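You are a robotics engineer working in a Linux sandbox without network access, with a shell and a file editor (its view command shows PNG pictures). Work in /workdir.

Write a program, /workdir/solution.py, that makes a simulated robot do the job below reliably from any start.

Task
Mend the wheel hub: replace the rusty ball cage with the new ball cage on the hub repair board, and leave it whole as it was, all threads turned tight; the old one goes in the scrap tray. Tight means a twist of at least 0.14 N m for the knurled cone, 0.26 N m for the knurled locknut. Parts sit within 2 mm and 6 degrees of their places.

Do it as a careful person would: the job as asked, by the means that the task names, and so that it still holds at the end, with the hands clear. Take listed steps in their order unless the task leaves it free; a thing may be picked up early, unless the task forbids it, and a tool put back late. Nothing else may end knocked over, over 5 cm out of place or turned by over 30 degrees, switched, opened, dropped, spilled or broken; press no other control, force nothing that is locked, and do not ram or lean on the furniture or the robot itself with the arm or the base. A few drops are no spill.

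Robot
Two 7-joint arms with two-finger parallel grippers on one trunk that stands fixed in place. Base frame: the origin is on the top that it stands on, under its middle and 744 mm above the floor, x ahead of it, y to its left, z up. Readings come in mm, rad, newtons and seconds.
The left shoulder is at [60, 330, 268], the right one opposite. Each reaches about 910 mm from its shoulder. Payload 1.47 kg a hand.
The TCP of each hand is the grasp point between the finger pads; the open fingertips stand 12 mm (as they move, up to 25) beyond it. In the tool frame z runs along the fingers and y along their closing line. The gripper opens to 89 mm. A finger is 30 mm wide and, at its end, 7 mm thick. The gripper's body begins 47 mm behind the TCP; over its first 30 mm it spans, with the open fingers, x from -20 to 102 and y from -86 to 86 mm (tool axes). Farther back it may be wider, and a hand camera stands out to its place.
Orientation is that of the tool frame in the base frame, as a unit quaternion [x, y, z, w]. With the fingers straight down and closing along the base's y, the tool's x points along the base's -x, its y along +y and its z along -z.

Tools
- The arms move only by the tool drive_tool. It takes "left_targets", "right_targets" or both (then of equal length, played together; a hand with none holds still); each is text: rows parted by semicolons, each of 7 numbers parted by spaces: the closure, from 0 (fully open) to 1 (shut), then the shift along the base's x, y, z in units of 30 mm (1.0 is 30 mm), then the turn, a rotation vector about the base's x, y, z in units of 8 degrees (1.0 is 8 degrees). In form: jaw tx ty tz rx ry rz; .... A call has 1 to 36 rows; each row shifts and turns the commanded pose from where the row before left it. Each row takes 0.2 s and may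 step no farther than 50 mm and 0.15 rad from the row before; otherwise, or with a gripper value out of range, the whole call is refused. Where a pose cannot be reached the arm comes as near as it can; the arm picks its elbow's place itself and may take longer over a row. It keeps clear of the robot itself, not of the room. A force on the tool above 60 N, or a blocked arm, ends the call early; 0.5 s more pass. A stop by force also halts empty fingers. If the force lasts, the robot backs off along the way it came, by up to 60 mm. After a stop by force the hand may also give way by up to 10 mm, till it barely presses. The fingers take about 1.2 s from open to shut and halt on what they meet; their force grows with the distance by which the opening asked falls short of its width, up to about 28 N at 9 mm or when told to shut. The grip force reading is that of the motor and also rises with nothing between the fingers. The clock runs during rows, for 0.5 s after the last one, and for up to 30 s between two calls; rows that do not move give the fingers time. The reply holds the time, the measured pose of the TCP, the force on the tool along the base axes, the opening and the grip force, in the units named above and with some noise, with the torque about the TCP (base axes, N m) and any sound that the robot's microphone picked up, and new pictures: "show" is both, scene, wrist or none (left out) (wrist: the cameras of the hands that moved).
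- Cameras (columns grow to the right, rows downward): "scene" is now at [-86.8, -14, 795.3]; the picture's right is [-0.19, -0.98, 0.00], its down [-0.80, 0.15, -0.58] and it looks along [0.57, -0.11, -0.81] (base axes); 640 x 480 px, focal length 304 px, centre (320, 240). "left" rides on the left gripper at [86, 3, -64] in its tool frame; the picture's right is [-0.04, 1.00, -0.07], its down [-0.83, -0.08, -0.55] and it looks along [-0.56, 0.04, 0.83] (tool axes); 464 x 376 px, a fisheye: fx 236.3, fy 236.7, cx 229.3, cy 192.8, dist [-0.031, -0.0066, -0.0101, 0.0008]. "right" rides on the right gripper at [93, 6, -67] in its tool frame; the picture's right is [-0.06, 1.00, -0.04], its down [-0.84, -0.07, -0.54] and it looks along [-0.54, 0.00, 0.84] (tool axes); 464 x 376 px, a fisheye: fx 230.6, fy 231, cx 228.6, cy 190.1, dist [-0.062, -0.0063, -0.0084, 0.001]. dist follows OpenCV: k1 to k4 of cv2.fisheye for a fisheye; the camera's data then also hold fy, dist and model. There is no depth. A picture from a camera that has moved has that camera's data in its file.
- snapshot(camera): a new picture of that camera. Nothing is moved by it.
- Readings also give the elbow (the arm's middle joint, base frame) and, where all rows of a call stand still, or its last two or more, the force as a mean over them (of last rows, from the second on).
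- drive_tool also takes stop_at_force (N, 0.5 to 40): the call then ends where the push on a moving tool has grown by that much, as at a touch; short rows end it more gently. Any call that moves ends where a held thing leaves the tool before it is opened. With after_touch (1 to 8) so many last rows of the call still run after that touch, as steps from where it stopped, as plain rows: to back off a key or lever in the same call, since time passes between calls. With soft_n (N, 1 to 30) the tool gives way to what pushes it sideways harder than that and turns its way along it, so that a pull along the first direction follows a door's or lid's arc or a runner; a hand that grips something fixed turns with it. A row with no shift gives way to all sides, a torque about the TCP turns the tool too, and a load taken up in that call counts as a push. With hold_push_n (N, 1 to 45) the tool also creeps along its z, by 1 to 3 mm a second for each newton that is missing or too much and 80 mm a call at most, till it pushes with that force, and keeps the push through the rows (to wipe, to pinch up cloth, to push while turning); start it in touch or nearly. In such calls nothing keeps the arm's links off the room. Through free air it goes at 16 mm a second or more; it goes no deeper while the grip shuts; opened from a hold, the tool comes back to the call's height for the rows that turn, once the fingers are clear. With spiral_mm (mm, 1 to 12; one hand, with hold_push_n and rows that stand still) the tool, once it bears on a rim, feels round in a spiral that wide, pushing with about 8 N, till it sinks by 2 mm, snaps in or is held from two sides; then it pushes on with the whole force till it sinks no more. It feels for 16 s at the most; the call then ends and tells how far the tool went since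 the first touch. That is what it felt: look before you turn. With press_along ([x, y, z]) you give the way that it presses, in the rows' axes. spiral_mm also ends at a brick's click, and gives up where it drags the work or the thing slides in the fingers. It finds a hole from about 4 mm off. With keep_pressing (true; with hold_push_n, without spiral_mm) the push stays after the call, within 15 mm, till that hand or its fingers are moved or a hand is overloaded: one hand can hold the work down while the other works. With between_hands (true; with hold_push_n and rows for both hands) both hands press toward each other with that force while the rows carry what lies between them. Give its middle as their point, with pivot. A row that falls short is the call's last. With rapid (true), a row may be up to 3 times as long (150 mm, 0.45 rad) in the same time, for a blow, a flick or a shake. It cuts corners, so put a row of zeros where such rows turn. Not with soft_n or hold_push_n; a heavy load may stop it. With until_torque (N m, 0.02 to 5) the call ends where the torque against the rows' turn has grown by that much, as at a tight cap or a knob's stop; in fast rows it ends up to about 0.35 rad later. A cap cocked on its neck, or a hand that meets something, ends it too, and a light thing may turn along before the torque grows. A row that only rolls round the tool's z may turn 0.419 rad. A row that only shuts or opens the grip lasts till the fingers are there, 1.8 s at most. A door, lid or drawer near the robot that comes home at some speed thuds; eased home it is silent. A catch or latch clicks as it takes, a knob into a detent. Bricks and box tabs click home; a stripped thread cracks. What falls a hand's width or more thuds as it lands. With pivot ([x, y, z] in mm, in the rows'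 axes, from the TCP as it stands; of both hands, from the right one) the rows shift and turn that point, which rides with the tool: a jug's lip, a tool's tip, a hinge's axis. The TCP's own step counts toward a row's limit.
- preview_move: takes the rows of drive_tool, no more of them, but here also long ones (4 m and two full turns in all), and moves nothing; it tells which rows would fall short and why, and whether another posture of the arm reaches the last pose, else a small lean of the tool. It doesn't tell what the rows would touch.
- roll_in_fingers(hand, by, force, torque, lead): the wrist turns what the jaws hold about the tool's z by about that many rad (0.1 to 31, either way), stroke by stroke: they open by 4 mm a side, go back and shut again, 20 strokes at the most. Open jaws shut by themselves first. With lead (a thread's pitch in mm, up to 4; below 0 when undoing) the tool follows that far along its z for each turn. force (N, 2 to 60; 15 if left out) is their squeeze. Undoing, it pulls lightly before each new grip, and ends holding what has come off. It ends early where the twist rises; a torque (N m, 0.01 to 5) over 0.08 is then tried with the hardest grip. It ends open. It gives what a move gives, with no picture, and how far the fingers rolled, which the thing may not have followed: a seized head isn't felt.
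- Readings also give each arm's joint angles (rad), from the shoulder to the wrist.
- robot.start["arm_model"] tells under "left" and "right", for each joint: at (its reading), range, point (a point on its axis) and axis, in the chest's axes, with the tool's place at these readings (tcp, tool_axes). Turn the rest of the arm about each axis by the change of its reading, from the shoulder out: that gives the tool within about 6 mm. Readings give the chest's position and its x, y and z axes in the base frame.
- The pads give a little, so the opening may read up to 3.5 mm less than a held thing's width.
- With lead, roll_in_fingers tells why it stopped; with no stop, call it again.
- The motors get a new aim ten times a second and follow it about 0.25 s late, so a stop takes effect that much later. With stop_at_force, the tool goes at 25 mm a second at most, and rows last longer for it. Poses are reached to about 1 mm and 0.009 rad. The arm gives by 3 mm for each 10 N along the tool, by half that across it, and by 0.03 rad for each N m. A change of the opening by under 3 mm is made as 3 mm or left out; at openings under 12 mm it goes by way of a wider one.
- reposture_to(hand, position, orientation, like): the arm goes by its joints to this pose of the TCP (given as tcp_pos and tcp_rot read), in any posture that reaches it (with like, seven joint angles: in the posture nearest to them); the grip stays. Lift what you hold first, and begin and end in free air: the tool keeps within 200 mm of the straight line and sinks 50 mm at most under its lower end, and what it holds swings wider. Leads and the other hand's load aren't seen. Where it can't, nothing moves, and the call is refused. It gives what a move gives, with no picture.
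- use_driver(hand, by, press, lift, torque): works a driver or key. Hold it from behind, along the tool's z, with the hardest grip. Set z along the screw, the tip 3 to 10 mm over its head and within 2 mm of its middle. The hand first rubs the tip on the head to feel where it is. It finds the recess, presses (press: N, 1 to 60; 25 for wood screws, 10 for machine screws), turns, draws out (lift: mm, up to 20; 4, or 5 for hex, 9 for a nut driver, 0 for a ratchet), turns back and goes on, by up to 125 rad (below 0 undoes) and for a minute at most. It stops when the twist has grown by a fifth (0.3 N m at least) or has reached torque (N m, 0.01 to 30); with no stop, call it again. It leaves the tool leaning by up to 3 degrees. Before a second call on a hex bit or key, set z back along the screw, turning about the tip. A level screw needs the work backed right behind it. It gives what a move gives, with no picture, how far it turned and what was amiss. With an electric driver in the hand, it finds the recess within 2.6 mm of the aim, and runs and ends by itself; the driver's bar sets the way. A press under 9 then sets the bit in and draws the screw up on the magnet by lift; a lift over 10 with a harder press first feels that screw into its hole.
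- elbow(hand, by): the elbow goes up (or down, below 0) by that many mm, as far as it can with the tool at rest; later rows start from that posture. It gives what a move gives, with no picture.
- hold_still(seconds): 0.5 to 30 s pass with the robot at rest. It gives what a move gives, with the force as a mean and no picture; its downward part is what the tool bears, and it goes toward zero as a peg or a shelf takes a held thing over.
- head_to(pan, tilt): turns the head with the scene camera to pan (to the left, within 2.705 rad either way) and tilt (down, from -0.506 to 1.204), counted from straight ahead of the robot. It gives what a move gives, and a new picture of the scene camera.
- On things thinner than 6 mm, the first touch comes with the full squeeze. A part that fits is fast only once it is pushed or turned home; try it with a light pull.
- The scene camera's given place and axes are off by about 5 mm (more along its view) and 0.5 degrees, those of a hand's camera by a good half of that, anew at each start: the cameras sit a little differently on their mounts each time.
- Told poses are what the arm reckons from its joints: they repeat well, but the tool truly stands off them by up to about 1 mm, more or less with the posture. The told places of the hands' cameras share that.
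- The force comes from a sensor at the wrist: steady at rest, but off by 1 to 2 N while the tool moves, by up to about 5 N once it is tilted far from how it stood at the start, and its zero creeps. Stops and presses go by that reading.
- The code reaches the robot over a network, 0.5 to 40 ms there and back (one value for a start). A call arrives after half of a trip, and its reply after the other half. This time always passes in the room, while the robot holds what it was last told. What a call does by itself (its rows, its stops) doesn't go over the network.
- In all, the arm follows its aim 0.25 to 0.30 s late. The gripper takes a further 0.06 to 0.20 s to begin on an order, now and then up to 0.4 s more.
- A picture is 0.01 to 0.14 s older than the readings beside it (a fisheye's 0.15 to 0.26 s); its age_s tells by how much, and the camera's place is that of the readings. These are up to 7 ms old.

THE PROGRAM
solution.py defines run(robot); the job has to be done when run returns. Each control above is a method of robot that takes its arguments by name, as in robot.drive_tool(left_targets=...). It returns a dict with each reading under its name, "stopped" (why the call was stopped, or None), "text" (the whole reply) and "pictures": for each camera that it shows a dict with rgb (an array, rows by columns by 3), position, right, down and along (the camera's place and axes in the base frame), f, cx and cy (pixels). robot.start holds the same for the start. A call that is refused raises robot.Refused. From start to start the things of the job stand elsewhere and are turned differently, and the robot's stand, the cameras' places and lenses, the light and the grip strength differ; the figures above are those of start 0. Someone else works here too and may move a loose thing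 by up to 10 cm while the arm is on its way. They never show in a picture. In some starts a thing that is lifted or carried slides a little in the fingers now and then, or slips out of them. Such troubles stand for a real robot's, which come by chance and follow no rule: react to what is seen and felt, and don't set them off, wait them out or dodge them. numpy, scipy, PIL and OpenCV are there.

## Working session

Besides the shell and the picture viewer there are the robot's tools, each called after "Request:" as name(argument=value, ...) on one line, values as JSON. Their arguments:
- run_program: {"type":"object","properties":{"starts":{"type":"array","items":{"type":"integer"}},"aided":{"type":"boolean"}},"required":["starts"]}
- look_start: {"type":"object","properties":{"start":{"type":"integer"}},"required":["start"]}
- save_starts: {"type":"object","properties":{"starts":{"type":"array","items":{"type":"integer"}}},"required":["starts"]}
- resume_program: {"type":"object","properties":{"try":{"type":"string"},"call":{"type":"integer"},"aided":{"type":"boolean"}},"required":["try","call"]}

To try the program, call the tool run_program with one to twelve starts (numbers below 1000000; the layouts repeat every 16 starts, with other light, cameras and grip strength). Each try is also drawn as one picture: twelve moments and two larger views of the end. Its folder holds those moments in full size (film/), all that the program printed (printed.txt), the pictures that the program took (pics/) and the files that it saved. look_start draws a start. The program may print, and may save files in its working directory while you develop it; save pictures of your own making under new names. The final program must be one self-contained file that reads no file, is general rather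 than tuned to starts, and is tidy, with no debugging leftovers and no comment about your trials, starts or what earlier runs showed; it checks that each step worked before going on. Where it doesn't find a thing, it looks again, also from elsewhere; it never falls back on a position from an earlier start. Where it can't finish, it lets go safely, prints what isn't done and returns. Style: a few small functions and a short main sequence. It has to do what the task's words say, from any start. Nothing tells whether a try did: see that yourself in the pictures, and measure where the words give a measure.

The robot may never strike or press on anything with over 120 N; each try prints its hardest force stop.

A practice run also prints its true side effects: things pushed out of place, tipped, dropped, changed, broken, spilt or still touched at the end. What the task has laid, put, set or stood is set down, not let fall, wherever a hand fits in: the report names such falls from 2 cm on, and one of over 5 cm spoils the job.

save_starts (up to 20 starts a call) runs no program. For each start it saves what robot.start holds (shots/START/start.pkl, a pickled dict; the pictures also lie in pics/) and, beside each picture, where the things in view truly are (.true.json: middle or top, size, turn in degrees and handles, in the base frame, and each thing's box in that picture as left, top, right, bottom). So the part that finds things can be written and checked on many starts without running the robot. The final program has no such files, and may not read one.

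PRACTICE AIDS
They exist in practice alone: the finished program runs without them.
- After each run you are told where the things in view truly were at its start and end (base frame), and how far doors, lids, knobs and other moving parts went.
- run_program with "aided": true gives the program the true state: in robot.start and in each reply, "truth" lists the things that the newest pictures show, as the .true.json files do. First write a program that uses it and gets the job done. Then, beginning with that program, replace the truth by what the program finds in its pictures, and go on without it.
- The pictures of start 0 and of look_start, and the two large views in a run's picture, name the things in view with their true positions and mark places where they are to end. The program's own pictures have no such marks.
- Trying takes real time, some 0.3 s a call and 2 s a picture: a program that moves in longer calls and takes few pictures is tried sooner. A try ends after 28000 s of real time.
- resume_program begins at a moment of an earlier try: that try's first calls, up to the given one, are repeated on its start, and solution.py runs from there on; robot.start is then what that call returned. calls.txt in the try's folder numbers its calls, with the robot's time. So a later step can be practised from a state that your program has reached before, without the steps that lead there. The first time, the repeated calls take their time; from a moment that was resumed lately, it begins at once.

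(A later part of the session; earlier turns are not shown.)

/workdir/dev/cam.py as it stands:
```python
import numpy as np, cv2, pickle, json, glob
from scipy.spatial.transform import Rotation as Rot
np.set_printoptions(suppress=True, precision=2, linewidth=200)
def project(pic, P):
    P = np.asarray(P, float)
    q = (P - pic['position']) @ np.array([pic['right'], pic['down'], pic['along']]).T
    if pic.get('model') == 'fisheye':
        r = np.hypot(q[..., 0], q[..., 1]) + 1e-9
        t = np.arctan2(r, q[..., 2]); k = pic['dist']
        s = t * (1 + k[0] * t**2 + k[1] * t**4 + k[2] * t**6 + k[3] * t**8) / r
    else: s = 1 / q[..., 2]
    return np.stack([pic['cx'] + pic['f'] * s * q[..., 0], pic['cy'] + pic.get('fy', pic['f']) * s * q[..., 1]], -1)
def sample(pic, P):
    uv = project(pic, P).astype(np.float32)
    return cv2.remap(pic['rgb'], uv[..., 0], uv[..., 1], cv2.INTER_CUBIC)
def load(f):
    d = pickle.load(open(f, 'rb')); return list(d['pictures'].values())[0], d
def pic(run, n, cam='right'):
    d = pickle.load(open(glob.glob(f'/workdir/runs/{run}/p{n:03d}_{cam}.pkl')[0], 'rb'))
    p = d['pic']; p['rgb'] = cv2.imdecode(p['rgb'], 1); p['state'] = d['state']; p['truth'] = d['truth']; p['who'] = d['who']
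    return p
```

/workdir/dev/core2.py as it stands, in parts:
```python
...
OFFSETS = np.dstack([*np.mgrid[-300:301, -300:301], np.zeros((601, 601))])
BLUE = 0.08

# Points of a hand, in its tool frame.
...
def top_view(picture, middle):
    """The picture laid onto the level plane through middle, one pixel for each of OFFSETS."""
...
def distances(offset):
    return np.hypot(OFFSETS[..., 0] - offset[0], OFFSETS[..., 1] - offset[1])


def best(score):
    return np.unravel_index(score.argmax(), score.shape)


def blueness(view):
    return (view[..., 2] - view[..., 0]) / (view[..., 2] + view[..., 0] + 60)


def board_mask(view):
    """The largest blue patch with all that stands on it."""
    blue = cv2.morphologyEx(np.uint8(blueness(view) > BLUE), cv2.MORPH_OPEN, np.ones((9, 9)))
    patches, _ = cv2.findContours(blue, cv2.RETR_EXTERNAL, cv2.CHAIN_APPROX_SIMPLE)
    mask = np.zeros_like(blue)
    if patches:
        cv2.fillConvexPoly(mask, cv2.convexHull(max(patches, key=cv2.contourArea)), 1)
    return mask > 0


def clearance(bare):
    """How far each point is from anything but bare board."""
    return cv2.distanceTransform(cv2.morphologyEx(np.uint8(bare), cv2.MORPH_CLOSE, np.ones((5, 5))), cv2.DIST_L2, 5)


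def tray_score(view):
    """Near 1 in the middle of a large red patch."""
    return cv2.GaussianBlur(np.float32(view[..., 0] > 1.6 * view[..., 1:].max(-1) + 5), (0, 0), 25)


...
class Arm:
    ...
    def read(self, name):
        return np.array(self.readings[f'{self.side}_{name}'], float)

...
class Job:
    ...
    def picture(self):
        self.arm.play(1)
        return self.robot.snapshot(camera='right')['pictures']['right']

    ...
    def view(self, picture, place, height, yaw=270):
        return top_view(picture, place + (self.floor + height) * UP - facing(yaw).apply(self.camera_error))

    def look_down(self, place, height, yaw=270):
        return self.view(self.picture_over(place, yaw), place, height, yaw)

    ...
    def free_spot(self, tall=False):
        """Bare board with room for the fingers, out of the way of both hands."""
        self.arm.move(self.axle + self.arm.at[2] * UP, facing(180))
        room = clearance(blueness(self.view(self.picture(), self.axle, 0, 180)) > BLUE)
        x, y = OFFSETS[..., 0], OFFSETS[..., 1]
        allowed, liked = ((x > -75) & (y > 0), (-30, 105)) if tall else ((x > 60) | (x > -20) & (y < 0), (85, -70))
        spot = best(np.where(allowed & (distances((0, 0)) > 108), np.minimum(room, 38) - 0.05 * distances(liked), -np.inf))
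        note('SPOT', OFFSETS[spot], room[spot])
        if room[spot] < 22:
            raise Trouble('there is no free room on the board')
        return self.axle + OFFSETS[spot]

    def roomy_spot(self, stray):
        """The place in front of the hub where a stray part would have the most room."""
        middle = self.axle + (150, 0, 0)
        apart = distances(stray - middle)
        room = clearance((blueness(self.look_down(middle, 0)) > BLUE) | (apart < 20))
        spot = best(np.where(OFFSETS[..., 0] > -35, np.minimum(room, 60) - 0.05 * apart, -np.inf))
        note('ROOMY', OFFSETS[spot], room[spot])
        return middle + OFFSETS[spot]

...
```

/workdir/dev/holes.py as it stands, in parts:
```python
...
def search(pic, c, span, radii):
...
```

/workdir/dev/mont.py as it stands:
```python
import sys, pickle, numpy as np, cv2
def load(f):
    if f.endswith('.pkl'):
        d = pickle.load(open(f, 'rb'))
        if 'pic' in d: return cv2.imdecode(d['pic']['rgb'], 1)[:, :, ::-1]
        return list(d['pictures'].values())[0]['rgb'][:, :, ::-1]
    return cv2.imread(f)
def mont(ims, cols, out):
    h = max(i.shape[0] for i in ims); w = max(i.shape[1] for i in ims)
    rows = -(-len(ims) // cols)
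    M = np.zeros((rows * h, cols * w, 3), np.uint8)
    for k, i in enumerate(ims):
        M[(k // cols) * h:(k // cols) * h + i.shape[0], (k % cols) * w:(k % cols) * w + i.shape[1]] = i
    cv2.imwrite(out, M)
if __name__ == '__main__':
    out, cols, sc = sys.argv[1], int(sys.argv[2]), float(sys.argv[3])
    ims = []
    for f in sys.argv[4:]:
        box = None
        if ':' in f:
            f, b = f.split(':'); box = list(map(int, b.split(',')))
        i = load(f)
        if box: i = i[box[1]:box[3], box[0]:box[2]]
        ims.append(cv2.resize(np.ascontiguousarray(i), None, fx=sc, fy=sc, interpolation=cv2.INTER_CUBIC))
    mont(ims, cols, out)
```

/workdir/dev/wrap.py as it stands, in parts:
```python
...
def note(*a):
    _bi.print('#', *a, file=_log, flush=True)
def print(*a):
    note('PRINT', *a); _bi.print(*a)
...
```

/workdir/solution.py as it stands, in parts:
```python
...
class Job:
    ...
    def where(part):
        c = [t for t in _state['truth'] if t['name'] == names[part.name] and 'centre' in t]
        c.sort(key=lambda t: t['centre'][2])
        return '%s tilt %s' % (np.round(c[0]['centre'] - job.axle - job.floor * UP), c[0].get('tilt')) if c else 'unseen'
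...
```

View /tmp/a.png

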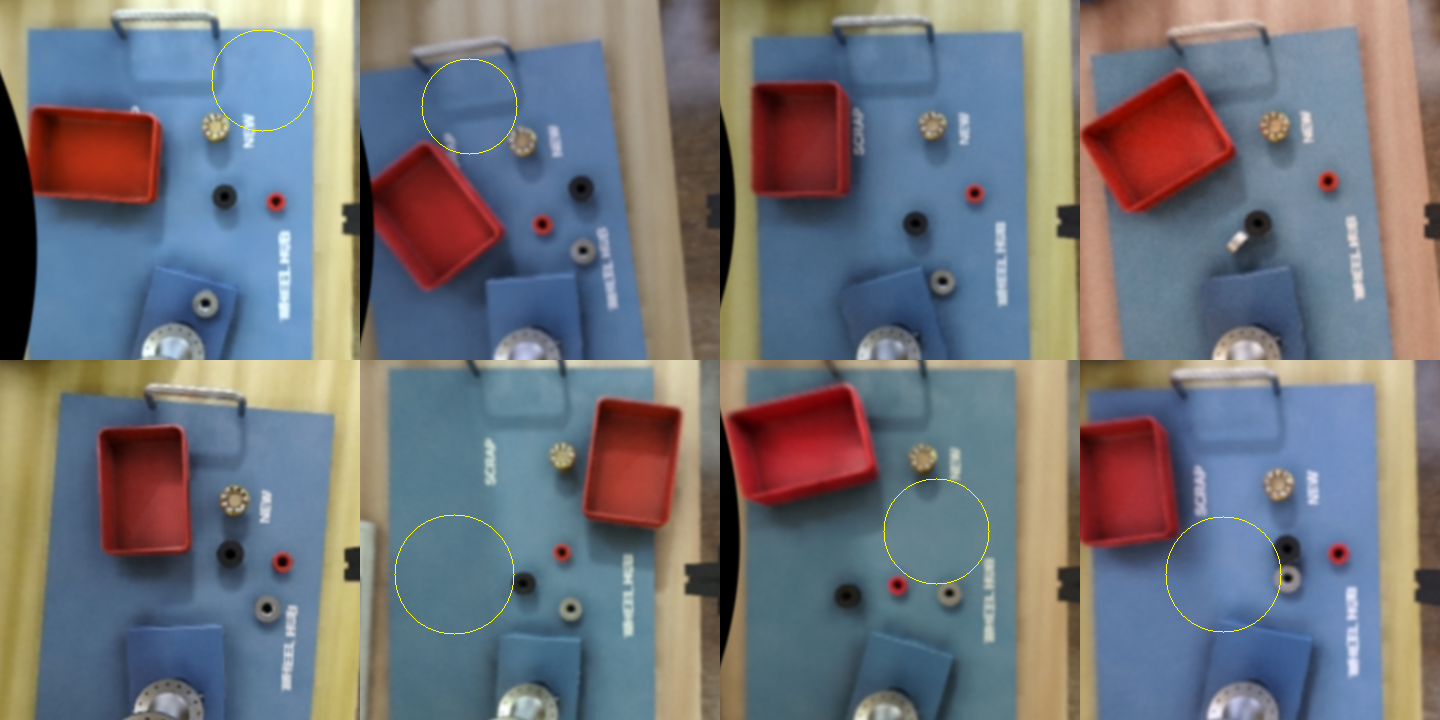

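```bash
cd /workdir && cat > /tmp/tv.py <<'E'
import sys; sys.path.insert(0,'/workdir/dev')
import numpy as np, cv2, re
from cam import pic
import core2 as c
from mont import mont
ims=[];ims2=[]
for r in ['021_start6','021_start9','021_start8']:
    L=open(f'/workdir/runs/{r}/log.txt').read().split('\n')
    ns=[int(l.split()[0]) for l in L if 'PIC' in l and 'find_stray' in l]
    p=pic(r,ns[1])
    ax=np.array([t['centre'] for t in p['truth'] if t['name']=='axle stand'][0])*[1,1,0]
    v=c.top_view(p,ax+(150,0,8)); b=c.blueness(v)
    ims.append(cv2.resize(np.uint8(v)[::-1,::-1,::-1],(360,360)))
    ims2.append(cv2.resize(np.uint8(np.dstack([b>.08,b>.14,b>.2])*255)[::-1,::-1],(360,360)))
mont(ims+ims2,3,'/tmp/a.png')
E
python3 /tmp/tv.py
```

```text
(no output)
```

View /tmp/a.png

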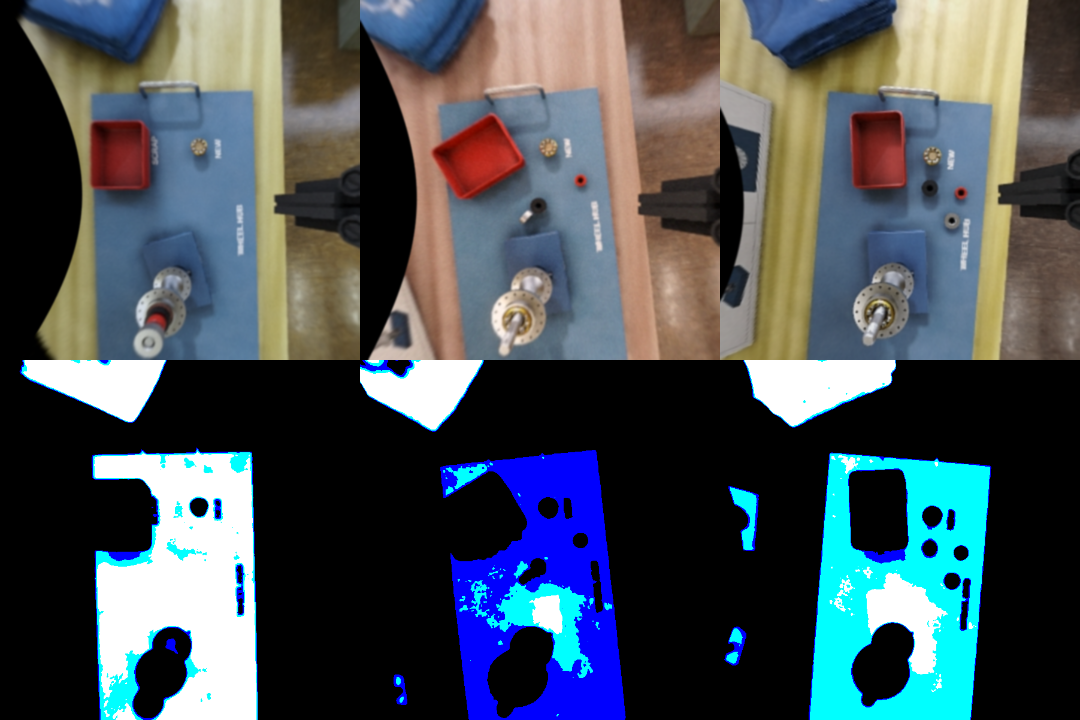

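```bash
cd /workdir && cat > /tmp/bl.py <<'E'
import sys,glob,os; sys.path.insert(0,'/workdir/dev')
import numpy as np, cv2, re, pickle
from cam import pic
import core2 as c
seen=set()
for f in sorted(glob.glob('/workdir/runs/0[12][0-9]_start*/log.txt'),reverse=True):
    r=f.split('/')[-2]; s=r.split('start')[1]
    if s in seen: continue
    L=open(f).read().split('\n')
    ns=[int(l.split()[0]) for l in L if 'PIC right' in l and ('look_down' in l or 'free_spot' in l or 'look>' in l)]
    sc=[int(l.split()[0]) for l in L if 'PIC scene' in l]
    if len(ns)<5 or not sc: continue
    seen.add(s); out=[]
    for n,cam in [(sc[0],'scene')]+[(n,'right') for n in ns[:12]]:
        p=pic(r,n,cam)
        v=c.top_view(p,np.array([400,-210,8.])); b=c.blueness(v); m=cv2.erode(np.uint8(c.board_mask(v)&(b>0.03)),np.ones((15,15)))>0
        out.append(np.percentile(b[m],[5,50]))
    out=np.array(out)
    print(s,'scene %.2f/%.2f'%tuple(out[0]),'right %.2f/%.2f..%.2f'%(out[1:,0].min(),out[1:,1].min(),out[1:,1].max()),end=' | ')
E
python3 /tmp/bl.py; ls shots | tr '\n' ' '
```

```text
9 scene 0.12/0.16 right 0.10/0.12..0.14 | 8 scene 0.14/0.19 right 0.15/0.18..0.19 | 7 scene 0.12/0.16 right 0.15/0.18..0.19 | 6 scene 0.15/0.22 right 0.16/0.21..0.22 | 5 scene 0.15/0.21 right 0.07/0.23..0.23 | 4 scene 0.17/0.23 right 0.15/0.21..0.23 | 14 scene 0.12/0.16 right 0.11/0.15..0.16 | 13 scene 0.15/0.18 right 0.07/0.24..0.25 | 11 scene 0.14/0.22 right 0.06/0.20..0.21 | 10 scene 0.13/0.18 right 0.14/0.17..0.18 | 1 scene 0.13/0.16 right 0.05/0.22..0.24 | 0 scene 0.14/0.20 right 0.07/0.20..0.22 | 33 scene 0.14/0.17 right 0.13/0.15..0.16 | 26 scene 0.17/0.23 right 0.15/0.18..0.18 | 20 scene 0.15/0.23 right 0.13/0.16..0.17 | 12 scene 0.14/0.19 right 0.15/0.19..0.20 | 40 scene 0.14/0.20 right 0.12/0.15..0.16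 | 30 scene 0.13/0.18 right 0.16/0.20..0.22 | 29 scene 0.13/0.18 right 0.12/0.14..0.16 | 28 scene 0.15/0.23 right 0.07/0.21..0.22 | 27 scene 0.16/0.20 right 0.08/0.19..0.20 | 25 scene 0.13/0.21 right 0.09/0.22..0.23 | 23 scene 0.13/0.16 right 0.15/0.19..0.21 | 21 scene 0.13/0.21 right 0.06/0.20..0.21 | 19 scene 0.15/0.19 right 0.16/0.19..0.20 | 24 scene 0.13/0.23 right 0.14/0.16..0.16 | 17 scene 0.13/0.16 right 0.17/0.19..0.20 | 31 scene 0.14/0.18 right 0.16/0.19..0.20 | 22 scene 0.14/0.23 right 0.07/0.23..0.25 | 16 scene 0.13/0.19 right 0.13/0.19..0.20 | 0 1 10 11 12 13 14 15 2 3 4 5 6 7 8 9 
```

```bash
cd /workdir && cat > /tmp/ed.py <<'E'
s=open('/workdir/dev/core2.py').read()
def rep(a,b):
    global s
    assert s.count(a)==1,(s.count(a),a)
    s=s.replace(a,b)
rep("BLUE = 0.08\n","")
rep('''def board_mask(view):''','''def blue_mask(view):
    shade = blueness(view)
    return np.uint8(shade > np.clip(0.4 * np.percentile(shade, 90), 0.045, 0.08))


def board_mask(view):''')
rep("cv2.morphologyEx(np.uint8(blueness(view) > BLUE), cv2.MORPH_OPEN","cv2.morphologyEx(blue_mask(view), cv2.MORPH_OPEN")
a=s.index("def clearance(bare)"); b=s.index("def tray_score(view)")
s=s[:a]+'''def clearance(view, ignored=False):
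    """How far each point is from anything but bare board."""
    bare = cv2.morphologyEx((blue_mask(view) | ignored) & board_mask(view), cv2.MORPH_CLOSE, np.ones((5, 5)))
    return cv2.distanceTransform(bare, cv2.DIST_L2, 5)


'''+s[b:]
rep("clearance(blueness(self.view(self.picture(), self.axle, 0, 180)) > BLUE)","clearance(self.view(self.picture(), self.axle, 0, 180))")
rep("clearance((blueness(self.look_down(middle, 0)) > BLUE) | (apart < 20))","clearance(self.look_down(middle, 0), apart < 20)")
rep("np.where(OFFSETS[..., 0] > -35,","np.where(abs(OFFSETS[..., 0]) < 38,")
open('/workdir/dev/core2.py','w').write(s)
E
python3 /tmp/ed.py && cat > /tmp/tv.py <<'E'
import sys; sys.path.insert(0,'/workdir/dev')
import numpy as np, cv2, re
from cam import pic
import core2 as c
from mont import mont
ims=[]
for r in ['021_start13','021_start5','021_start6','021_start9','021_start8','021_start10','021_start14','021_start0']:
    L=open(f'/workdir/runs/{r}/log.txt').read().split('\n')
    ns=[int(l.split()[0]) for l in L if 'PIC' in l and 'find_stray' in l]
    k=1 if r.endswith('6') else 0
    p=pic(r,ns[6*k+1])
    st=[[float(x) for x in re.findall(r'-?[0-9.]+',l)] for l in L if l.startswith('# STRAY')][3*k:3*k+3]
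    stray=np.array(max(st,key=lambda v:v[1])[2:])
    ax=np.array([t['centre'] for t in p['truth'] if t['name']=='axle stand'][0])*[1,1,0]
    mid=ax+(150,0,8)
    v=c.top_view(p,mid); apart=c.distances(stray-mid)
    room=c.clearance(v,apart<20)
    spot=c.best(np.where(abs(c.OFFSETS[...,0])<38,np.minimum(room,60)-0.05*apart,-np.inf))
    print(r,room[spot].round(),c.OFFSETS[spot])
E
python3 /tmp/tv.py; cat > dev/build.sh <<'E'
#!/bin/bash
# build.sh log|final|<harness>
cd /workdir
case $1 in
 final) grep -v "^ *note(" dev/core2.py > solution.py;;
 log) cat dev/core2.py dev/wrap.py > solution.py;;
 *) cat dev/core2.py dev/$1.py dev/wrap.py > solution.py;;
esac
python3 -m pyflakes solution.py 2>/dev/null | grep -v "redefinition"; python3 -c "import ast;ast.parse(open('solution.py').read())"; wc -l solution.py
E
chmod +x dev/build.sh; dev/build.sh log; python3 -c "import pyflakes" 
```

```text
021_start13 44.0 [ 32. -89.   0.]
021_start5 32.0 [-9. 23.  0.]
021_start6 43.0 [6. 1. 0.]
021_start9 36.0 [  1. -19.   0.]
021_start8 28.0 [  16. -116.    0.]
021_start10 60.0 [-37.  86.   0.]
021_start14 55.0 [  9. -36.   0.]
021_start0 60.0 [-37.  38.   0.]
892 solution.pyTraceback (most recent call last):
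  File "<string>", line 1, in <module>
    import pyflakes
ModuleNotFoundError: No module named 'pyflakes'
```

Request:
run_program(starts=[20,26,33,35,36,37,38,39,41,42,43,44], aided=true)

```text
start 20: the program ran to its end; ended at 1152 s after 692 calls; force stops 0; side effects: none; picture: runs/022_start20/film.png
truly, at the start (base frame, mm): hub shell middle [350.0, -197.0, 95.0], turned -7.0 degrees; ball cage middle [567.0, -210.0, 25.0], turned 4.0 degrees; axle spacer middle [350.0, -197.0, 147.0], turned -7.0 degrees; knurled cone middle [350.0, -197.0, 136.0], turned 116.0 degrees; knurled locknut middle [350.0, -197.0, 157.0], turned 80.0 degrees; rusty ball cage middle [350.0, -197.0, 130.0], turned -7.0 degrees; overhaul scrap top [496.0, -309.0, 15.0], turned 82.0 degrees; wheel hub leaflet middle [355.0, 154.0, 123.0], turned 3.0 degrees; scrap tray middle [496.0, -309.0, 24.0], turned 82.0 degrees; axle stand middle [350.0, -197.0, 87.0], turned -7.0 degrees; hub repair board middle [419.0, -177.0, 23.0], turned 5.0 degrees; folded blue t-shirt middle [804.0, 27.0, 48.0]
truly, at the end (base frame, mm): hub shell middle [351.0, -200.0, 95.0], turned -7.0 degrees; ball cage middle [351.0, -200.0, 130.0], turned 54.0 degrees; axle spacer middle [352.0, -201.0, 146.0], turned 15.0 degrees; knurled cone middle [351.0, -201.0, 135.0], turned 54.0 degrees; knurled locknut middle [351.0, -201.0, 154.0], turned 51.0 degrees; rusty ball cage middle [498.0, -318.0, 18.0], turned -8.0 degrees; overhaul scrap top [497.0, -311.0, 15.0], turned 83.0 degrees; wheel hub leaflet middle [355.0, 154.0, 123.0], turned 3.0 degrees; scrap tray middle [497.0, -311.0, 24.0], turned 83.0 degrees; axle stand middle [351.0, -201.0, 87.0], turned -7.0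 degrees; hub repair board middle [420.0, -179.0, 23.0], turned 5.0 degrees
Trouble: the fingers do not get hold of the cone.
The hub is together again.

start 26: the program ran to its end; ended at 1237 s after 696 calls; force stops 0; side effects: none; picture: runs/022_start26/film.png
truly, at the start (base frame, mm): ball cage middle [565.0, -239.0, 15.0], turned -9.0 degrees; hub shell middle [332.0, -214.0, 80.0], turned -4.0 degrees; ball cage middle [332.0, -214.0, 112.0], turned -4.0 degrees; axle spacer middle [332.0, -214.0, 128.0], turned -4.0 degrees; knurled cone middle [332.0, -214.0, 117.0], turned -4.0 degrees; knurled locknut middle [332.0, -214.0, 136.0], turned 146.0 degrees; overhaul scrap top [555.0, -306.0, 6.0], turned -8.0 degrees; wheel hub leaflet middle [311.0, 60.0, 114.0], turned -3.0 degrees; scrap tray middle [555.0, -306.0, 15.0], turned -8.0 degrees; axle stand middle [332.0, -214.0, 73.0], turned -4.0 degrees; hub repair board middle [427.0, -195.0, 13.0], turned 0.0 degrees
truly, at the end (base frame, mm): ball cage middle [333.0, -216.0, 47.0], turned -153.0 degrees; hub shell middle [333.0, -216.0, 80.0], turned -4.0 degrees; knurled cone middle [333.0, -216.0, 117.0], turned 129.0 degrees; knurled locknut middle [333.0, -216.0, 135.0], turned 135.0 degrees; rusty ball cage middle [549.0, -312.0, 9.0], turned 62.0 degrees; overhaul scrap top [550.0, -313.0, 6.0], turned -10.0 degrees; axle stand middle [333.0, -216.0, 73.0], turned -4.0 degrees; scrap tray middle [550.0, -313.0, 15.0], turned -10.0 degrees; wheel hub leaflet middle [311.0, 60.0, 114.0], turned -3.0 degrees; hub repair board middle [428.0, -196.0, 13.0], turned 0.0 degrees
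The hub is together again. Not confirmed: the pads slip on the locknut before 0.26 N m is felt.

start 33: the program ran to its end; ended at 1058 s after 670 calls; force stops 0; side effects: none; picture: runs/022_start33/film.png
truly, at the start (base frame, mm): ball cage middle [508.0, -258.0, 22.0], turned 173.0 degrees; hub shell middle [320.0, -238.0, 86.0], turned -13.0 degrees; ball cage middle [320.0, -238.0, 119.0], turned -13.0 degrees; knurled cone middle [320.0, -238.0, 124.0], turned -13.0 degrees; knurled locknut middle [320.0, -238.0, 142.0], turned -13.0 degrees; overhaul scrap top [495.0, -128.0, 12.0], turned -177.0 degrees; wheel hub leaflet middle [319.0, 87.0, 126.0], turned 4.0 degrees; scrap tray middle [495.0, -128.0, 22.0], turned -177.0 degrees; axle stand middle [320.0, -238.0, 80.0], turned -13.0 degrees; hub repair board middle [369.0, -217.0, 20.0], turned 1.0 degrees
truly, at the end (base frame, mm): ball cage middle [322.0, -241.0, 54.0], turned 179.0 degrees; hub shell middle [322.0, -241.0, 86.0], turned -13.0 degrees; ball cage middle [322.0, -241.0, 119.0], turned -132.0 degrees; knurled cone middle [322.0, -241.0, 124.0], turned 74.0 degrees; knurled locknut middle [322.0, -241.0, 142.0], turned 116.0 degrees; rusty ball cage middle [498.0, -130.0, 16.0], turned 57.0 degrees; overhaul scrap top [496.0, -130.0, 12.0], turned -177.0 degrees; axle stand middle [322.0, -241.0, 80.0], turned -13.0 degrees; wheel hub leaflet middle [319.0, 87.0, 126.0], turned 4.0 degrees; hub repair board middle [370.0, -220.0, 20.0], turned 1.0 degrees; scrap tray middle [496.0, -130.0, 22.0], turned -177.0 degrees
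The hub is together again.

start 35: the program ran to its end; ended at 865 s after 566 calls; force stops 0; side effects: none; picture: runs/022_start35/film.png
truly, at the start (base frame, mm): hub shell middle [331.0, -211.0, 95.0], turned 15.0 degrees; ball cage middle [558.0, -239.0, 25.0], turned 0.0 degrees; knurled cone middle [331.0, -211.0, 135.0], turned 110.0 degrees; knurled locknut middle [331.0, -211.0, 154.0], turned 15.0 degrees; rusty ball cage middle [331.0, -211.0, 129.0], turned 15.0 degrees; overhaul scrap top [533.0, -123.0, 15.0], turned -159.0 degrees; wheel hub leaflet middle [354.0, 101.0, 137.0], turned 7.0 degrees; axle stand middle [331.0, -211.0, 87.0], turned 15.0 degrees; hub repair board middle [416.0, -193.0, 23.0], turned 0.0 degrees; scrap tray middle [533.0, -123.0, 25.0], turned -159.0 degrees
truly, at the end (base frame, mm): hub shell middle [331.0, -212.0, 95.0], turned 14.0 degrees; ball cage middle [331.0, -212.0, 129.0], turned 9.0 degrees; knurled cone middle [331.0, -213.0, 135.0], turned -146.0 degrees; knurled locknut middle [331.0, -213.0, 154.0], turned 80.0 degrees; rusty ball cage middle [535.0, -128.0, 19.0], turned 24.0 degrees; overhaul scrap top [535.0, -123.0, 15.0], turned -159.0 degrees; wheel hub leaflet middle [354.0, 101.0, 137.0], turned 7.0 degrees; axle stand middle [331.0, -213.0, 87.0], turned 15.0 degrees; hub repair board middle [417.0, -194.0, 23.0], turned 0.0 degrees; scrap tray middle [535.0, -123.0, 25.0], turned -159.0 degrees
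The hub is together again.

start 36: the program ran to its end; ended at 925 s after 597 calls; force stops 0; side effects: none; picture: runs/022_start36/film.png
truly, at the start (base frame, mm): hub shell middle [350.0, -197.0, 95.0], turned -7.0 degrees; ball cage middle [567.0, -210.0, 25.0], turned 4.0 degrees; axle spacer middle [350.0, -197.0, 147.0], turned -7.0 degrees; knurled cone middle [350.0, -197.0, 136.0], turned 116.0 degrees; knurled locknut middle [350.0, -197.0, 157.0], turned 80.0 degrees; rusty ball cage middle [350.0, -197.0, 130.0], turned -7.0 degrees; overhaul scrap top [496.0, -309.0, 15.0], turned 82.0 degrees; wheel hub leaflet middle [355.0, 154.0, 123.0], turned 3.0 degrees; scrap tray middle [496.0, -309.0, 24.0], turned 82.0 degrees; axle stand middle [350.0, -197.0, 87.0], turned -7.0 degrees; hub repair board middle [419.0, -177.0, 23.0], turned 5.0 degrees
truly, at the end (base frame, mm): hub shell middle [351.0, -200.0, 95.0], turned -6.0 degrees; ball cage middle [351.0, -201.0, 130.0], turned 54.0 degrees; knurled cone middle [351.0, -200.0, 135.0], turned 50.0 degrees; knurled locknut middle [351.0, -200.0, 154.0], turned 52.0 degrees; rusty ball cage middle [495.0, -312.0, 18.0], turned -8.0 degrees; overhaul scrap top [497.0, -311.0, 15.0], turned 83.0 degrees; wheel hub leaflet middle [355.0, 154.0, 123.0], turned 3.0 degrees; scrap tray middle [497.0, -311.0, 24.0], turned 83.0 degrees; axle stand middle [351.0, -200.0, 87.0], turned -7.0 degrees; hub repair board middle [420.0, -179.0, 23.0], turned 5.0 degrees
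The hub is together again.

start 37: the program ran to its end; ended at 1011 s after 648 calls; force stops 0; side effects: none; picture: runs/022_start37/film.png
truly, at the start (base frame, mm): ball cage middle [520.0, -218.0, 22.0], turned 6.0 degrees; hub shell middle [335.0, -230.0, 91.0], turned 4.0 degrees; ball cage middle [335.0, -230.0, 125.0], turned 4.0 degrees; axle spacer middle [335.0, -230.0, 142.0], turned 4.0 degrees; knurled cone middle [335.0, -230.0, 131.0], turned 4.0 degrees; knurled locknut middle [335.0, -230.0, 150.0], turned -151.0 degrees; overhaul scrap top [451.0, -136.0, 13.0], turned -142.0 degrees; wheel hub leaflet middle [361.0, 131.0, 137.0], turned -2.0 degrees; axle stand middle [335.0, -230.0, 84.0], turned 4.0 degrees; scrap tray middle [451.0, -136.0, 22.0], turned -142.0 degrees; hub repair board middle [385.0, -195.0, 20.0], turned 8.0 degrees
truly, at the end (base frame, mm): ball cage middle [337.0, -232.0, 57.0], turned -9.0 degrees; hub shell middle [337.0, -232.0, 91.0], turned -12.0 degrees; knurled cone middle [337.0, -232.0, 131.0], turned -56.0 degrees; knurled locknut middle [337.0, -232.0, 149.0], turned 139.0 degrees; rusty ball cage middle [452.0, -139.0, 16.0], turned 75.0 degrees; overhaul scrap top [453.0, -137.0, 13.0], turned -142.0 degrees; wheel hub leaflet middle [361.0, 131.0, 137.0], turned -2.0 degrees; axle stand middle [337.0, -232.0, 84.0], turned 4.0 degrees; hub repair board middle [386.0, -196.0, 20.0], turned 8.0 degrees; scrap tray middle [453.0, -137.0, 22.0], turned -142.0 degrees
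The hub is together again.

start 38: the program ran to its end; ended at 966 s after 597 calls; force stops 0; side effects: none; picture: runs/022_start38/film.png
truly, at the start (base frame, mm): hub shell middle [324.0, -206.0, 86.0], turned 16.0 degrees; ball cage middle [525.0, -240.0, 19.0], turned -4.0 degrees; axle spacer middle [324.0, -206.0, 136.0], turned 16.0 degrees; knurled cone middle [324.0, -206.0, 125.0], turned 16.0 degrees; knurled locknut middle [324.0, -206.0, 145.0], turned 164.0 degrees; rusty ball cage middle [324.0, -206.0, 120.0], turned 16.0 degrees; overhaul scrap top [508.0, -118.0, 10.0], turned -180.0 degrees; scrap tray middle [508.0, -118.0, 21.0], turned -180.0 degrees; wheel hub leaflet middle [403.0, 144.0, 117.0], turned 1.0 degrees; hub repair board middle [389.0, -200.0, 17.0], turned 1.0 degrees; folded blue t-shirt middle [781.0, -66.0, 45.0]; axle stand middle [324.0, -206.0, 79.0], turned 16.0 degrees; folded blue t-shirt middle [778.0, -71.0, 24.0]; folded blue t-shirt middle [785.0, -67.0, 4.0]
truly, at the end (base frame, mm): hub shell middle [327.0, -211.0, 86.0], turned 16.0 degrees; ball cage middle [328.0, -211.0, 120.0], turned 52.0 degrees; axle spacer middle [327.0, -211.0, 136.0], turned 89.0 degrees; knurled cone middle [327.0, -212.0, 125.0], turned 143.0 degrees; knurled locknut middle [327.0, -212.0, 144.0], turned -7.0 degrees; rusty ball cage middle [514.0, -124.0, 14.0], turned 18.0 degrees; overhaul scrap top [512.0, -121.0, 10.0], turned -179.0 degrees; wheel hub leaflet middle [403.0, 144.0, 117.0], turned 1.0 degrees; axle stand middle [327.0, -212.0, 79.0], turned 16.0 degrees; hub repair board middle [392.0, -204.0, 17.0], turned 2.0 degrees; scrap tray middle [512.0, -121.0, 21.0], turned -179.0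 degrees
The hub is together again.

start 39: the program ran to its end; ended at 1034 s after 662 calls; force stops 0; side effects: none; picture: runs/022_start39/film.png
truly, at the start (base frame, mm): ball cage middle [564.0, -197.0, 20.0], turned 5.0 degrees; hub shell middle [351.0, -202.0, 94.0], turned -7.0 degrees; ball cage middle [351.0, -202.0, 130.0], turned -7.0 degrees; knurled cone middle [351.0, -202.0, 136.0], turned -7.0 degrees; knurled locknut middle [351.0, -202.0, 157.0], turned 75.0 degrees; overhaul scrap top [550.0, -111.0, 10.0], turned 34.0 degrees; wheel hub leaflet middle [389.0, 134.0, 119.0], turned 19.0 degrees; scrap tray middle [550.0, -111.0, 21.0], turned 34.0 degrees; hub repair board middle [425.0, -165.0, 18.0], turned 5.0 degrees; axle stand middle [351.0, -202.0, 86.0], turned -7.0 degrees
truly, at the end (base frame, mm): ball cage middle [352.0, -204.0, 57.0], turned 5.0 degrees; hub shell middle [352.0, -204.0, 94.0], turned -8.0 degrees; ball cage middle [352.0, -204.0, 130.0], turned -9.0 degrees; knurled cone middle [351.0, -204.0, 136.0], turned 96.0 degrees; knurled locknut middle [351.0, -204.0, 156.0], turned 85.0 degrees; rusty ball cage middle [547.0, -112.0, 14.0], turned 62.0 degrees; overhaul scrap top [551.0, -112.0, 10.0], turned 34.0 degrees; wheel hub leaflet middle [389.0, 134.0, 119.0], turned 19.0 degrees; axle stand middle [351.0, -204.0, 86.0], turned -7.0 degrees; hub repair board middle [426.0, -166.0, 18.0], turned 5.0 degrees; scrap tray middle [551.0, -112.0, 21.0], turned 34.0 degrees
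The hub is together again.

start 41: the program ran to its end; ended at 1238 s after 740 calls; force stops 0; side effects: none; picture: runs/022_start41/film.png
truly, at the start (base frame, mm): ball cage middle [539.0, -189.0, 22.0], turned 7.0 degrees; hub shell middle [342.0, -173.0, 93.0], turned 9.0 degrees; ball cage middle [342.0, -173.0, 128.0], turned 9.0 degrees; axle spacer middle [342.0, -173.0, 145.0], turned 9.0 degrees; knurled cone middle [342.0, -173.0, 134.0], turned 9.0 degrees; knurled locknut middle [342.0, -173.0, 153.0], turned 9.0 degrees; overhaul scrap top [522.0, -84.0, 13.0], turned 121.0 degrees; wheel hub leaflet middle [316.0, 143.0, 121.0], turned 20.0 degrees; scrap tray middle [522.0, -84.0, 23.0], turned 121.0 degrees; hub repair board middle [403.0, -162.0, 20.0], turned 7.0 degrees; axle stand middle [342.0, -173.0, 86.0], turned 9.0 degrees; folded blue t-shirt middle [784.0, 49.0, 48.0]
truly, at the end (base frame, mm): ball cage middle [343.0, -174.0, 58.0], turned 10.0 degrees; hub shell middle [343.0, -174.0, 93.0], turned 12.0 degrees; ball cage middle [343.0, -174.0, 128.0], turned 26.0 degrees; axle spacer middle [343.0, -174.0, 145.0], turned 82.0 degrees; knurled cone middle [343.0, -175.0, 134.0], turned 105.0 degrees; knurled locknut middle [343.0, -175.0, 153.0], turned 4.0 degrees; rusty ball cage middle [517.0, -85.0, 17.0], turned 79.0 degrees; overhaul scrap top [523.0, -84.0, 13.0], turned 122.0 degrees; wheel hub leaflet middle [316.0, 143.0, 121.0], turned 20.0 degrees; axle stand middle [343.0, -175.0, 86.0], turned 10.0 degrees; hub repair board middle [404.0, -163.0, 20.0], turned 7.0 degrees; scrap tray middle [523.0, -84.0, 23.0], turned 122.0 degrees
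Trouble: the hub shell does not go onto the axle.
The hub is together again.

start 42: the program ran to its end; ended at 1053 s after 669 calls; force stops 0; side effects: none; picture: runs/022_start42/film.png
truly, at the start (base frame, mm): ball cage middle [565.0, -239.0, 15.0], turned -9.0 degrees; hub shell middle [332.0, -214.0, 80.0], turned -4.0 degrees; ball cage middle [332.0, -214.0, 112.0], turned -4.0 degrees; knurled cone middle [332.0, -214.0, 117.0], turned -4.0 degrees; knurled locknut middle [332.0, -214.0, 136.0], turned 146.0 degrees; overhaul scrap top [555.0, -306.0, 6.0], turned -8.0 degrees; wheel hub leaflet middle [311.0, 60.0, 114.0], turned -3.0 degrees; axle stand middle [332.0, -214.0, 73.0], turned -4.0 degrees; hub repair board middle [427.0, -195.0, 13.0], turned 0.0 degrees; scrap tray middle [555.0, -306.0, 15.0], turned -8.0 degrees
truly, at the end (base frame, mm): ball cage middle [334.0, -216.0, 47.0], turned -145.0 degrees; hub shell middle [333.0, -215.0, 80.0], turned -8.0 degrees; ball cage middle [333.0, -216.0, 112.0], turned -8.0 degrees; knurled cone middle [333.0, -216.0, 117.0], turned 131.0 degrees; knurled locknut middle [333.0, -216.0, 135.0], turned 153.0 degrees; rusty ball cage middle [552.0, -315.0, 9.0], turned 59.0 degrees; overhaul scrap top [556.0, -316.0, 6.0], turned -7.0 degrees; axle stand middle [333.0, -216.0, 73.0], turned -4.0 degrees; scrap tray middle [556.0, -316.0, 15.0], turned -7.0 degrees; wheel hub leaflet middle [311.0, 60.0, 114.0], turned -3.0 degrees; hub repair board middle [428.0, -196.0, 13.0], turned 0.0 degrees
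The hub is together again.

start 43: the program ran to its end; ended at 1049 s after 614 calls; force stops 0; side effects: none; picture: runs/022_start43/film.png
truly, at the start (base frame, mm): hub shell middle [362.0, -230.0, 95.0], turned -6.0 degrees; ball cage middle [568.0, -258.0, 26.0], turned -1.0 degrees; knurled cone middle [362.0, -230.0, 135.0], turned -6.0 degrees; knurled locknut middle [362.0, -230.0, 155.0], turned -128.0 degrees; overhaul scrap top [553.0, -163.0, 16.0], turned -82.0 degrees; wheel hub leaflet middle [412.0, 118.0, 140.0], turned -1.0 degrees; axle stand middle [362.0, -230.0, 88.0], turned -6.0 degrees; scrap tray middle [553.0, -163.0, 27.0], turned -82.0 degrees; hub repair board middle [422.0, -209.0, 24.0], turned -1.0 degrees
truly, at the end (base frame, mm): hub shell middle [364.0, -232.0, 95.0], turned -10.0 degrees; ball cage middle [364.0, -232.0, 129.0], turned 54.0 degrees; knurled cone middle [363.0, -232.0, 135.0], turned 19.0 degrees; knurled locknut middle [363.0, -232.0, 154.0], turned 167.0 degrees; rusty ball cage middle [548.0, -173.0, 20.0], turned -10.0 degrees; overhaul scrap top [554.0, -165.0, 16.0], turned -82.0 degrees; axle stand middle [363.0, -232.0, 88.0], turned -6.0 degrees; wheel hub leaflet middle [412.0, 118.0, 140.0], turned -1.0 degrees; hub repair board middle [423.0, -210.0, 24.0], turned -1.0 degrees; scrap tray middle [554.0, -165.0, 27.0], turned -82.0 degrees
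The hub is together again.

start 44: the program ran to its end; ended at 1092 s after 611 calls; force stops 0; side effects: none; picture: runs/022_start44/film.png
truly, at the start (base frame, mm): hub shell middle [290.0, -219.0, 85.0], turned -4.0 degrees; ball cage middle [531.0, -230.0, 20.0], turned 21.0 degrees; knurled cone middle [290.0, -219.0, 123.0], turned 74.0 degrees; knurled locknut middle [290.0, -219.0, 140.0], turned -4.0 degrees; overhaul scrap top [437.0, -114.0, 11.0], turned -13.0 degrees; wheel hub leaflet middle [369.0, 74.0, 132.0], turned 3.0 degrees; scrap tray middle [437.0, -114.0, 22.0], turned -13.0 degrees; hub repair board middle [385.0, -192.0, 19.0], turned 3.0 degrees; axle stand middle [290.0, -219.0, 78.0], turned -4.0 degrees
truly, at the end (base frame, mm): hub shell middle [290.0, -221.0, 85.0], turned -5.0 degrees; ball cage middle [291.0, -222.0, 117.0], turned 68.0 degrees; knurled cone middle [291.0, -221.0, 122.0], turned -135.0 degrees; knurled locknut middle [291.0, -221.0, 140.0], turned -11.0 degrees; rusty ball cage middle [438.0, -119.0, 14.0], turned -8.0 degrees; overhaul scrap top [438.0, -114.0, 11.0], turned -13.0 degrees; wheel hub leaflet middle [369.0, 74.0, 132.0], turned 3.0 degrees; axle stand middle [291.0, -221.0, 78.0], turned -4.0 degrees; hub repair board middle [386.0, -194.0, 19.0], turned 3.0 degrees; scrap tray middle [438.0, -114.0, 22.0], turned -13.0 degrees
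The hub is together again. Not confirmed: the pads slip on the locknut before 0.26 N m is felt.
```

```bash
cd /workdir && cat > dev/tight.py <<'E'
import sys,re
for r in sys.argv[1:]:
    out='';on=False;last={}
    for l in open(f'/workdir/runs/{r}/log.txt'):
        if l[0].isdigit():
            if on: out+='%s/%s) '%(last.get('cone'),last.get('locknut')); on=False
            w=l.split()
            if 'tighten>roll' in l or 'run_down>roll' in l and 'torque against' in l:
                T=re.search(r' T(\S+)',l).group(1)
                out+=('\n  @%s RD'%w[0] if 'run_down' in l else '')+'(%s%s '%(T,'!' if 'row ' in l else ''); on=True
        m=re.match(r' +TRUE knurled (\w+).*yaw (\S+)',l)
        if m: last[m.group(1)]=m.group(2).split('.')[0]
    print(r,out)
E
python3 dev/tight.py 022_start{26,42,44,20,36,33,35,37,38,39,41,43}; grep -n "tighten>roll" runs/022_start44/log.txt | head -3; grep -n "SLIDE\|PRINT" runs/022_start41/log.txt
```

```text
022_start26 (-0.16! 130/-144) (0.06 131/150) (0.13 131/148) (0.03 131/147) (0.25 131/145) (0.09 131/144) (0.16 131/143) (0.11 129/142) (0.21 129/141) (0.12 129/139) (0.14 129/138) (0.2 129/137) (0.09 129/137) (0.22 129/135) (0.07 129/135) 
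022_start42 (-0.18! 132/-142) (-0.15! 131/153) 
022_start44 (-0.08! -134/155) (0.15 -134/0) (0.04 -134/-1) (0.17 -134/-2) (0.03 -134/-2) (0.08 -134/-3) (0.04 -134/-4) (0.08 -134/-5) (0.12 -134/-6) (0.04 -135/-7) (0.13 -135/-8) (0.03 -135/-8) (0.11 -135/-9) (0.06 -135/-10) (0.12 -135/-11) 
022_start20 (-0.12! 55/59) (0.12 56/62) (0.21 56/61) (0.14 56/59) (0.27 56/58) (0.18 56/56) (0.29 55/56) (0.1 54/54) (0.21 54/53) (0.21 54/51) (0.26 54/51) (-0.11! 54/51) 
022_start36 (-0.1! 53/56) (-0.17! 50/52) 
022_start33 (-0.05! 74/156) (-0.26! 75/116) 
022_start35 (-0.2! -148/-6) (-0.24! -145/80) 
022_start37 (0.02 56/105) (-0.17! -56/105) (-0.22! -56/139) 
022_start38 (-0.2! 143/148) (-0.21! 143/-7) 
022_start39 (-0.16! 95/62) (-0.24! 101/85) 
022_start41 (-0.2! 104/-101) (-0.25! 105/4) 
022_start43 (-0.17! 22/124) (0.18 23/180) (0.08 23/178) (0.14 23/177) (0.08 23/175) (0.11 23/174) (0.16 23/173) (0.1 23/171) (0.2 23/170) (0.15 23/168) (0.1 23/167) (-0.16! 19/167) 
570:419 640s put_on>tighten>roll 290.8,-220.7,145.8 R-125.7,0.3,0.2 F0.1,-0.3,0.1 T-0.08 g23.2/28.1 until_torque=0.2 row 14: the torque grew by the amount asked; the commanded pose is now the measured one
755:564 896s put_on>tighten>roll 290.4,-220.3,158.7 R142.8,-0.2,0.1 F0.4,0.7,-0.3 T0.15 g22.4/28.2 until_torque=0.36 
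757:565 904s put_on>tighten>roll 290.2,-220.8,158.2 R15.3,0.2,0.1 F1.1,0.9,-3.7 T0.04 g22.4/28.4 until_torque=0.36 
519:# SLIDE new cage to top -107.2 to seat 0.5
577:# SLIDE hub shell to top -102.0 to seat 3.7
585:# SLIDE hub shell to top -102.4 to seat 3.3
595:# SLIDE hub shell to top -102.9 to seat 2.8
602:# SLIDE hub shell to top -103.3 to seat 2.4
607:# PRINT Trouble: the hub shell does not go onto the axle.
709:# SLIDE hub shell to top -105.2 to seat 0.5
783:# SLIDE cone to top -31.5 to seat 4.4
888:# SLIDE spacer to top -1.4 to seat 20.2
892:# SLIDE spacer to top -21.1 to seat 0.5
947:# SLIDE locknut to top -6.5 to seat 7.0
1036:# PRINT The hub is together again.
```

```bash
cd /workdir && ls -d runs/*start2 runs/*start18 runs/*start34 runs/*start50 runs/*start19 | tr '\n' ' '; for r in $(ls -d runs/*start18 runs/*start34 runs/*start50 runs/*start2 runs/*start19); do echo; echo -n "$r: "; grep "TRUE knurled locknut" $r/log.txt 2>/dev/null | awk '{print $8}' | uniq | head -24 | tr '\n' ' '; done; echo; grep -h "RES" runs/01[2-7]_start{2,18,34,50}/log.txt 2>/dev/null | cut -c1-210 | head -50
```

```text
runs/004_start2 runs/009_start2 runs/010_start2 runs/011_start2 runs/012_start18 runs/013_start34 runs/014_start34 runs/015_start2 runs/015_start34 runs/015_start50 runs/018_start19 
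runs/004_start2: 
runs/009_start2: 15.0 16.0 17.0 18.0 
runs/010_start2: 16.0 
runs/011_start2: 16.0 15.0 
runs/012_start18: 15.0 16.0 18.0 19.0 20.0 21.0 23.0 24.0 25.0 27.0 28.0 30.0 31.0 32.0 34.0 33.0 29.0 26.0 22.0 14.0 12.0 11.0 9.0 8.0 
runs/013_start34: 15.0 16.0 15.0 
runs/014_start34: 15.0 16.0 15.0 14.0 13.0 
runs/015_start2: 15.0 16.0 
runs/015_start34: 15.0 16.0 17.0 
runs/015_start50: 15.0 16.0 17.0 18.0 
runs/018_start19: 15.0 7.0 -110.0 -109.0 -102.0 159.0 160.0 166.0 69.0 70.0 74.0 -18.0 -108.0 -84.0 162.0 163.0 73.0 72.0 -32.0 -31.0 -32.0 41.0 -124.0 -34.0 
# RES yaw 0.934 22.4 [-162.0, 16.0, 16.0]
# RES grip 16 14 19 19 15 9 5 10 4 5 10 14 [-161.0, 16.0, 16.0]
# RES flat 8.8 [-0.5 -0.7  0. ] 0.05 0.08 0.04 0.01 0.02 0.05 0.03 0.02 [-9.7 -6.4 43. ] 8.8 [-161.0, 16.0, 16.0]
# RES   -0.12 -0.19 -0.21 [-28.4   6.9  49.3] 8.8 [-161.0, 16.0, 16.0] [  0.78   5.13 149.8 ]
# RES lean 8.8 [ 0.5  1.9 -0.1] 0.02 0.06 0.02 -0.02 0.02 0.01 0.00 0.02 [-7.3 -6.8 42.1] 8.8 [-161.0, 16.0, 16.0]
# RES   -0.10 -0.18 -0.20 [-22.1   7.9  45.8] 8.8 [-161.0, 16.0, 16.0] [  1.42   5.21 149.64]
# RES tilt 16.0 [0.5 0.8 0.1] 0.14 0.11 0.11 0.02 0.02 0.01 0.01 0.00 [-6.3  1.5 43.1] 16.4 [-161.0, 16.0, 16.0]
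# RES   -0.24 -0.23 -0.03 [-4.  -1.1  5.9] 16.0 [-162.0, 16.0, 15.0] [  2.29   4.22 150.86]
# RES both 16.4 [-1.  -1.9 -0.2] 0.13 0.16 0.08 0.06 0.02 0.01 0.02 0.01 [-7.  -0.9 42.2] 16.4 [-162.0, 16.0, 16.0]
# RES   -0.22 -0.26 -0.28 [-20.1   5.1  53.5] 16.4 [-162.0, 16.0, 16.0] [  2.53   4.52 149.27]
# RES yaw [-162.0, 16.0, 16.0]
# RES loosen [35, 37, 32, 36, 35, 33, 35, 36, 27, 35, 33, 33, 36, 33] [-144.0, 34.0, 16.0]
# RES tighten [34, 36, 35, 34, 32, 35, 33, 34, 37, 37, 31, 34, 37, 37, 36, 33, 34, 37, 34, 32, 34, 36, 32, 33, 36, 37, 37, 37, 37, 38] [173.0, -8.0, 15.0]
# RES pull [(5, 0.1), (7, 0.1), (11, 0.2), (13, 0.3), (15, 0.5), (17, 0.7), (18, 1.1)] 27.6
# RES yaw 0.934 22.4 [-162.0, 16.0, 16.0]
# RES seat [-162.0, 16.0, 16.0]
# RES d10 20 19 20 17 17 15 21 25 25 22 24 17 17 14 10 14 17 17 20 22 16 11 12 15 18 24 [-162.0, 16.0, 15.0]
# RES d5.5 21 23 20 18 16 16 12 17 20 23 21.9 [-162.0, 15.0, 15.0]
# RES d15 23 20 20 18 18 16 14 17 21 23 21.9 [-162.0, 15.0, 15.0]
# RES roll ['fingers rolled: 1.501', 'strokes: 2'] [-162.0, 16.0, 15.0]
# RES yaw 0.934 22.4 [-162.0, 16.0, 16.0]
# RES seat [-162.0, 16.0, 16.0]
# RES slow [-162.0, 16.0, 16.0]
# RES fast 0.24 True 268 [-162.0, 16.0, 16.0]
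# RES fast 0.28 True 248 [-162.0, 16.0, 15.0]
# RES fast 0.34 False 15 [-162.0, 15.0, 15.0]
# RES rapid 0.26 True 266 [-162.0, 16.0, 15.0]
# RES rapid 0.34 False 29 [-162.0, 15.0, 15.0]
# RES impact [-162.0, 16.0, 15.0]
# RES jerks [-163.0, 15.0, 15.0]
# RES push 0.12/44 0.21/44 0.24/44 0.01/1 0.01/11 0.16/26 16.0 0.0
# RES  [-163.0, 15.0, 15.0]
# RES bevel 0.05/4/8.8 0.03/3/8.8 0.02/6/8.8 0.00/8/8.8 0.03/8/8.8 0.08/10/8.8 0.05/10/8.8 0.03/12/8.8 0.01/13/8.8 0.02/15/8.8 0.09/17/8.8 0.07/17/8.8 0.05/19/8.8 0.05/22/8.8 [-163.0, 15.0, 15.0]
# RES long 199 [-164.0, 14.0, 14.0]
# RES long 242 [-165.0, 13.0, 14.0]
# RES long 286 [-165.0, 13.0, 14.0]
# RES yaw 0.934 22.4 [-162.0, 16.0, 16.0]
# RES grip 21 23 25 21 16 22 22 15 14 12 12 21 [-161.0, 16.0, 16.0]
# RES flat 8.8 [ 0.   0.3 -0.5] 0.00 0.05 0.01 -0.06 -0.01 0.00 0.00 -0.03 [-13.1  -4.9  44.1] 8.8 [-161.0, 16.0, 16.0]
# RES   -0.09 -0.21 -0.27 [-27.3  13.4  46.8] 8.8 [-161.0, 16.0, 16.0] [  0.3    6.24 149.1 ]
# RES lean 8.8 [ 0.2  1.3 -0.4] 0.01 0.02 0.00 -0.04 -0.06 -0.03 0.00 -0.02 [-9.6 -5.1 40.4] 8.8 [-161.0, 16.0, 16.0]
# RES   -0.13 -0.22 -0.26 [-24.2  11.5  43.7] 8.8 [-161.0, 17.0, 16.0] [  1.31   5.97 149.34]
# RES tilt 16.3 [-0.9 -1.  -0.8] 0.08 0.11 0.05 0.04 0.04 0.01 0.03 -0.03 [-10.3  -2.3  39.3] 16.3 [-161.0, 17.0, 16.0]
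# RES   -0.16 -0.20 -0.34 [-18.1   8.2  47.9] 16.3 [-161.0, 17.0, 16.0] [  2.27   5.35 148.61]
# RES both 16.3 [ 0.4  1.  -0.1] 0.13 0.12 0.07 0.03 0.01 0.05 -0.02 0.00 [-11.1  -1.7  44.7] 16.3 [-161.0, 17.0, 16.0]
# RES   -0.18 -0.24 -0.33 [-17.6   7.1  49.4] 16.3 [-161.0, 17.0, 16.0] [  3.23   4.8  148.6 ]
# RES yaw 0.934 22.2 [-162.0, 16.0, 16.0]
# RES grip 26 27 31 26 28 23 23 21 18 18 19 25 [-161.0, 16.0, 16.0]
# RES flat 9.0 [-0.2 -0.5  0.3] -0.01 0.00 -0.04 -0.06 -0.05 -0.03 0.00 -0.03 [-13.5  -6.7  43.1] 9.0 [-161.0, 16.0, 16.0]
# RES   -0.11 -0.23 -0.30 [-26.9  11.2  46.9] 9.0 [-161.0, 17.0, 16.0] [ -0.24   6.68 149.2 ]
```

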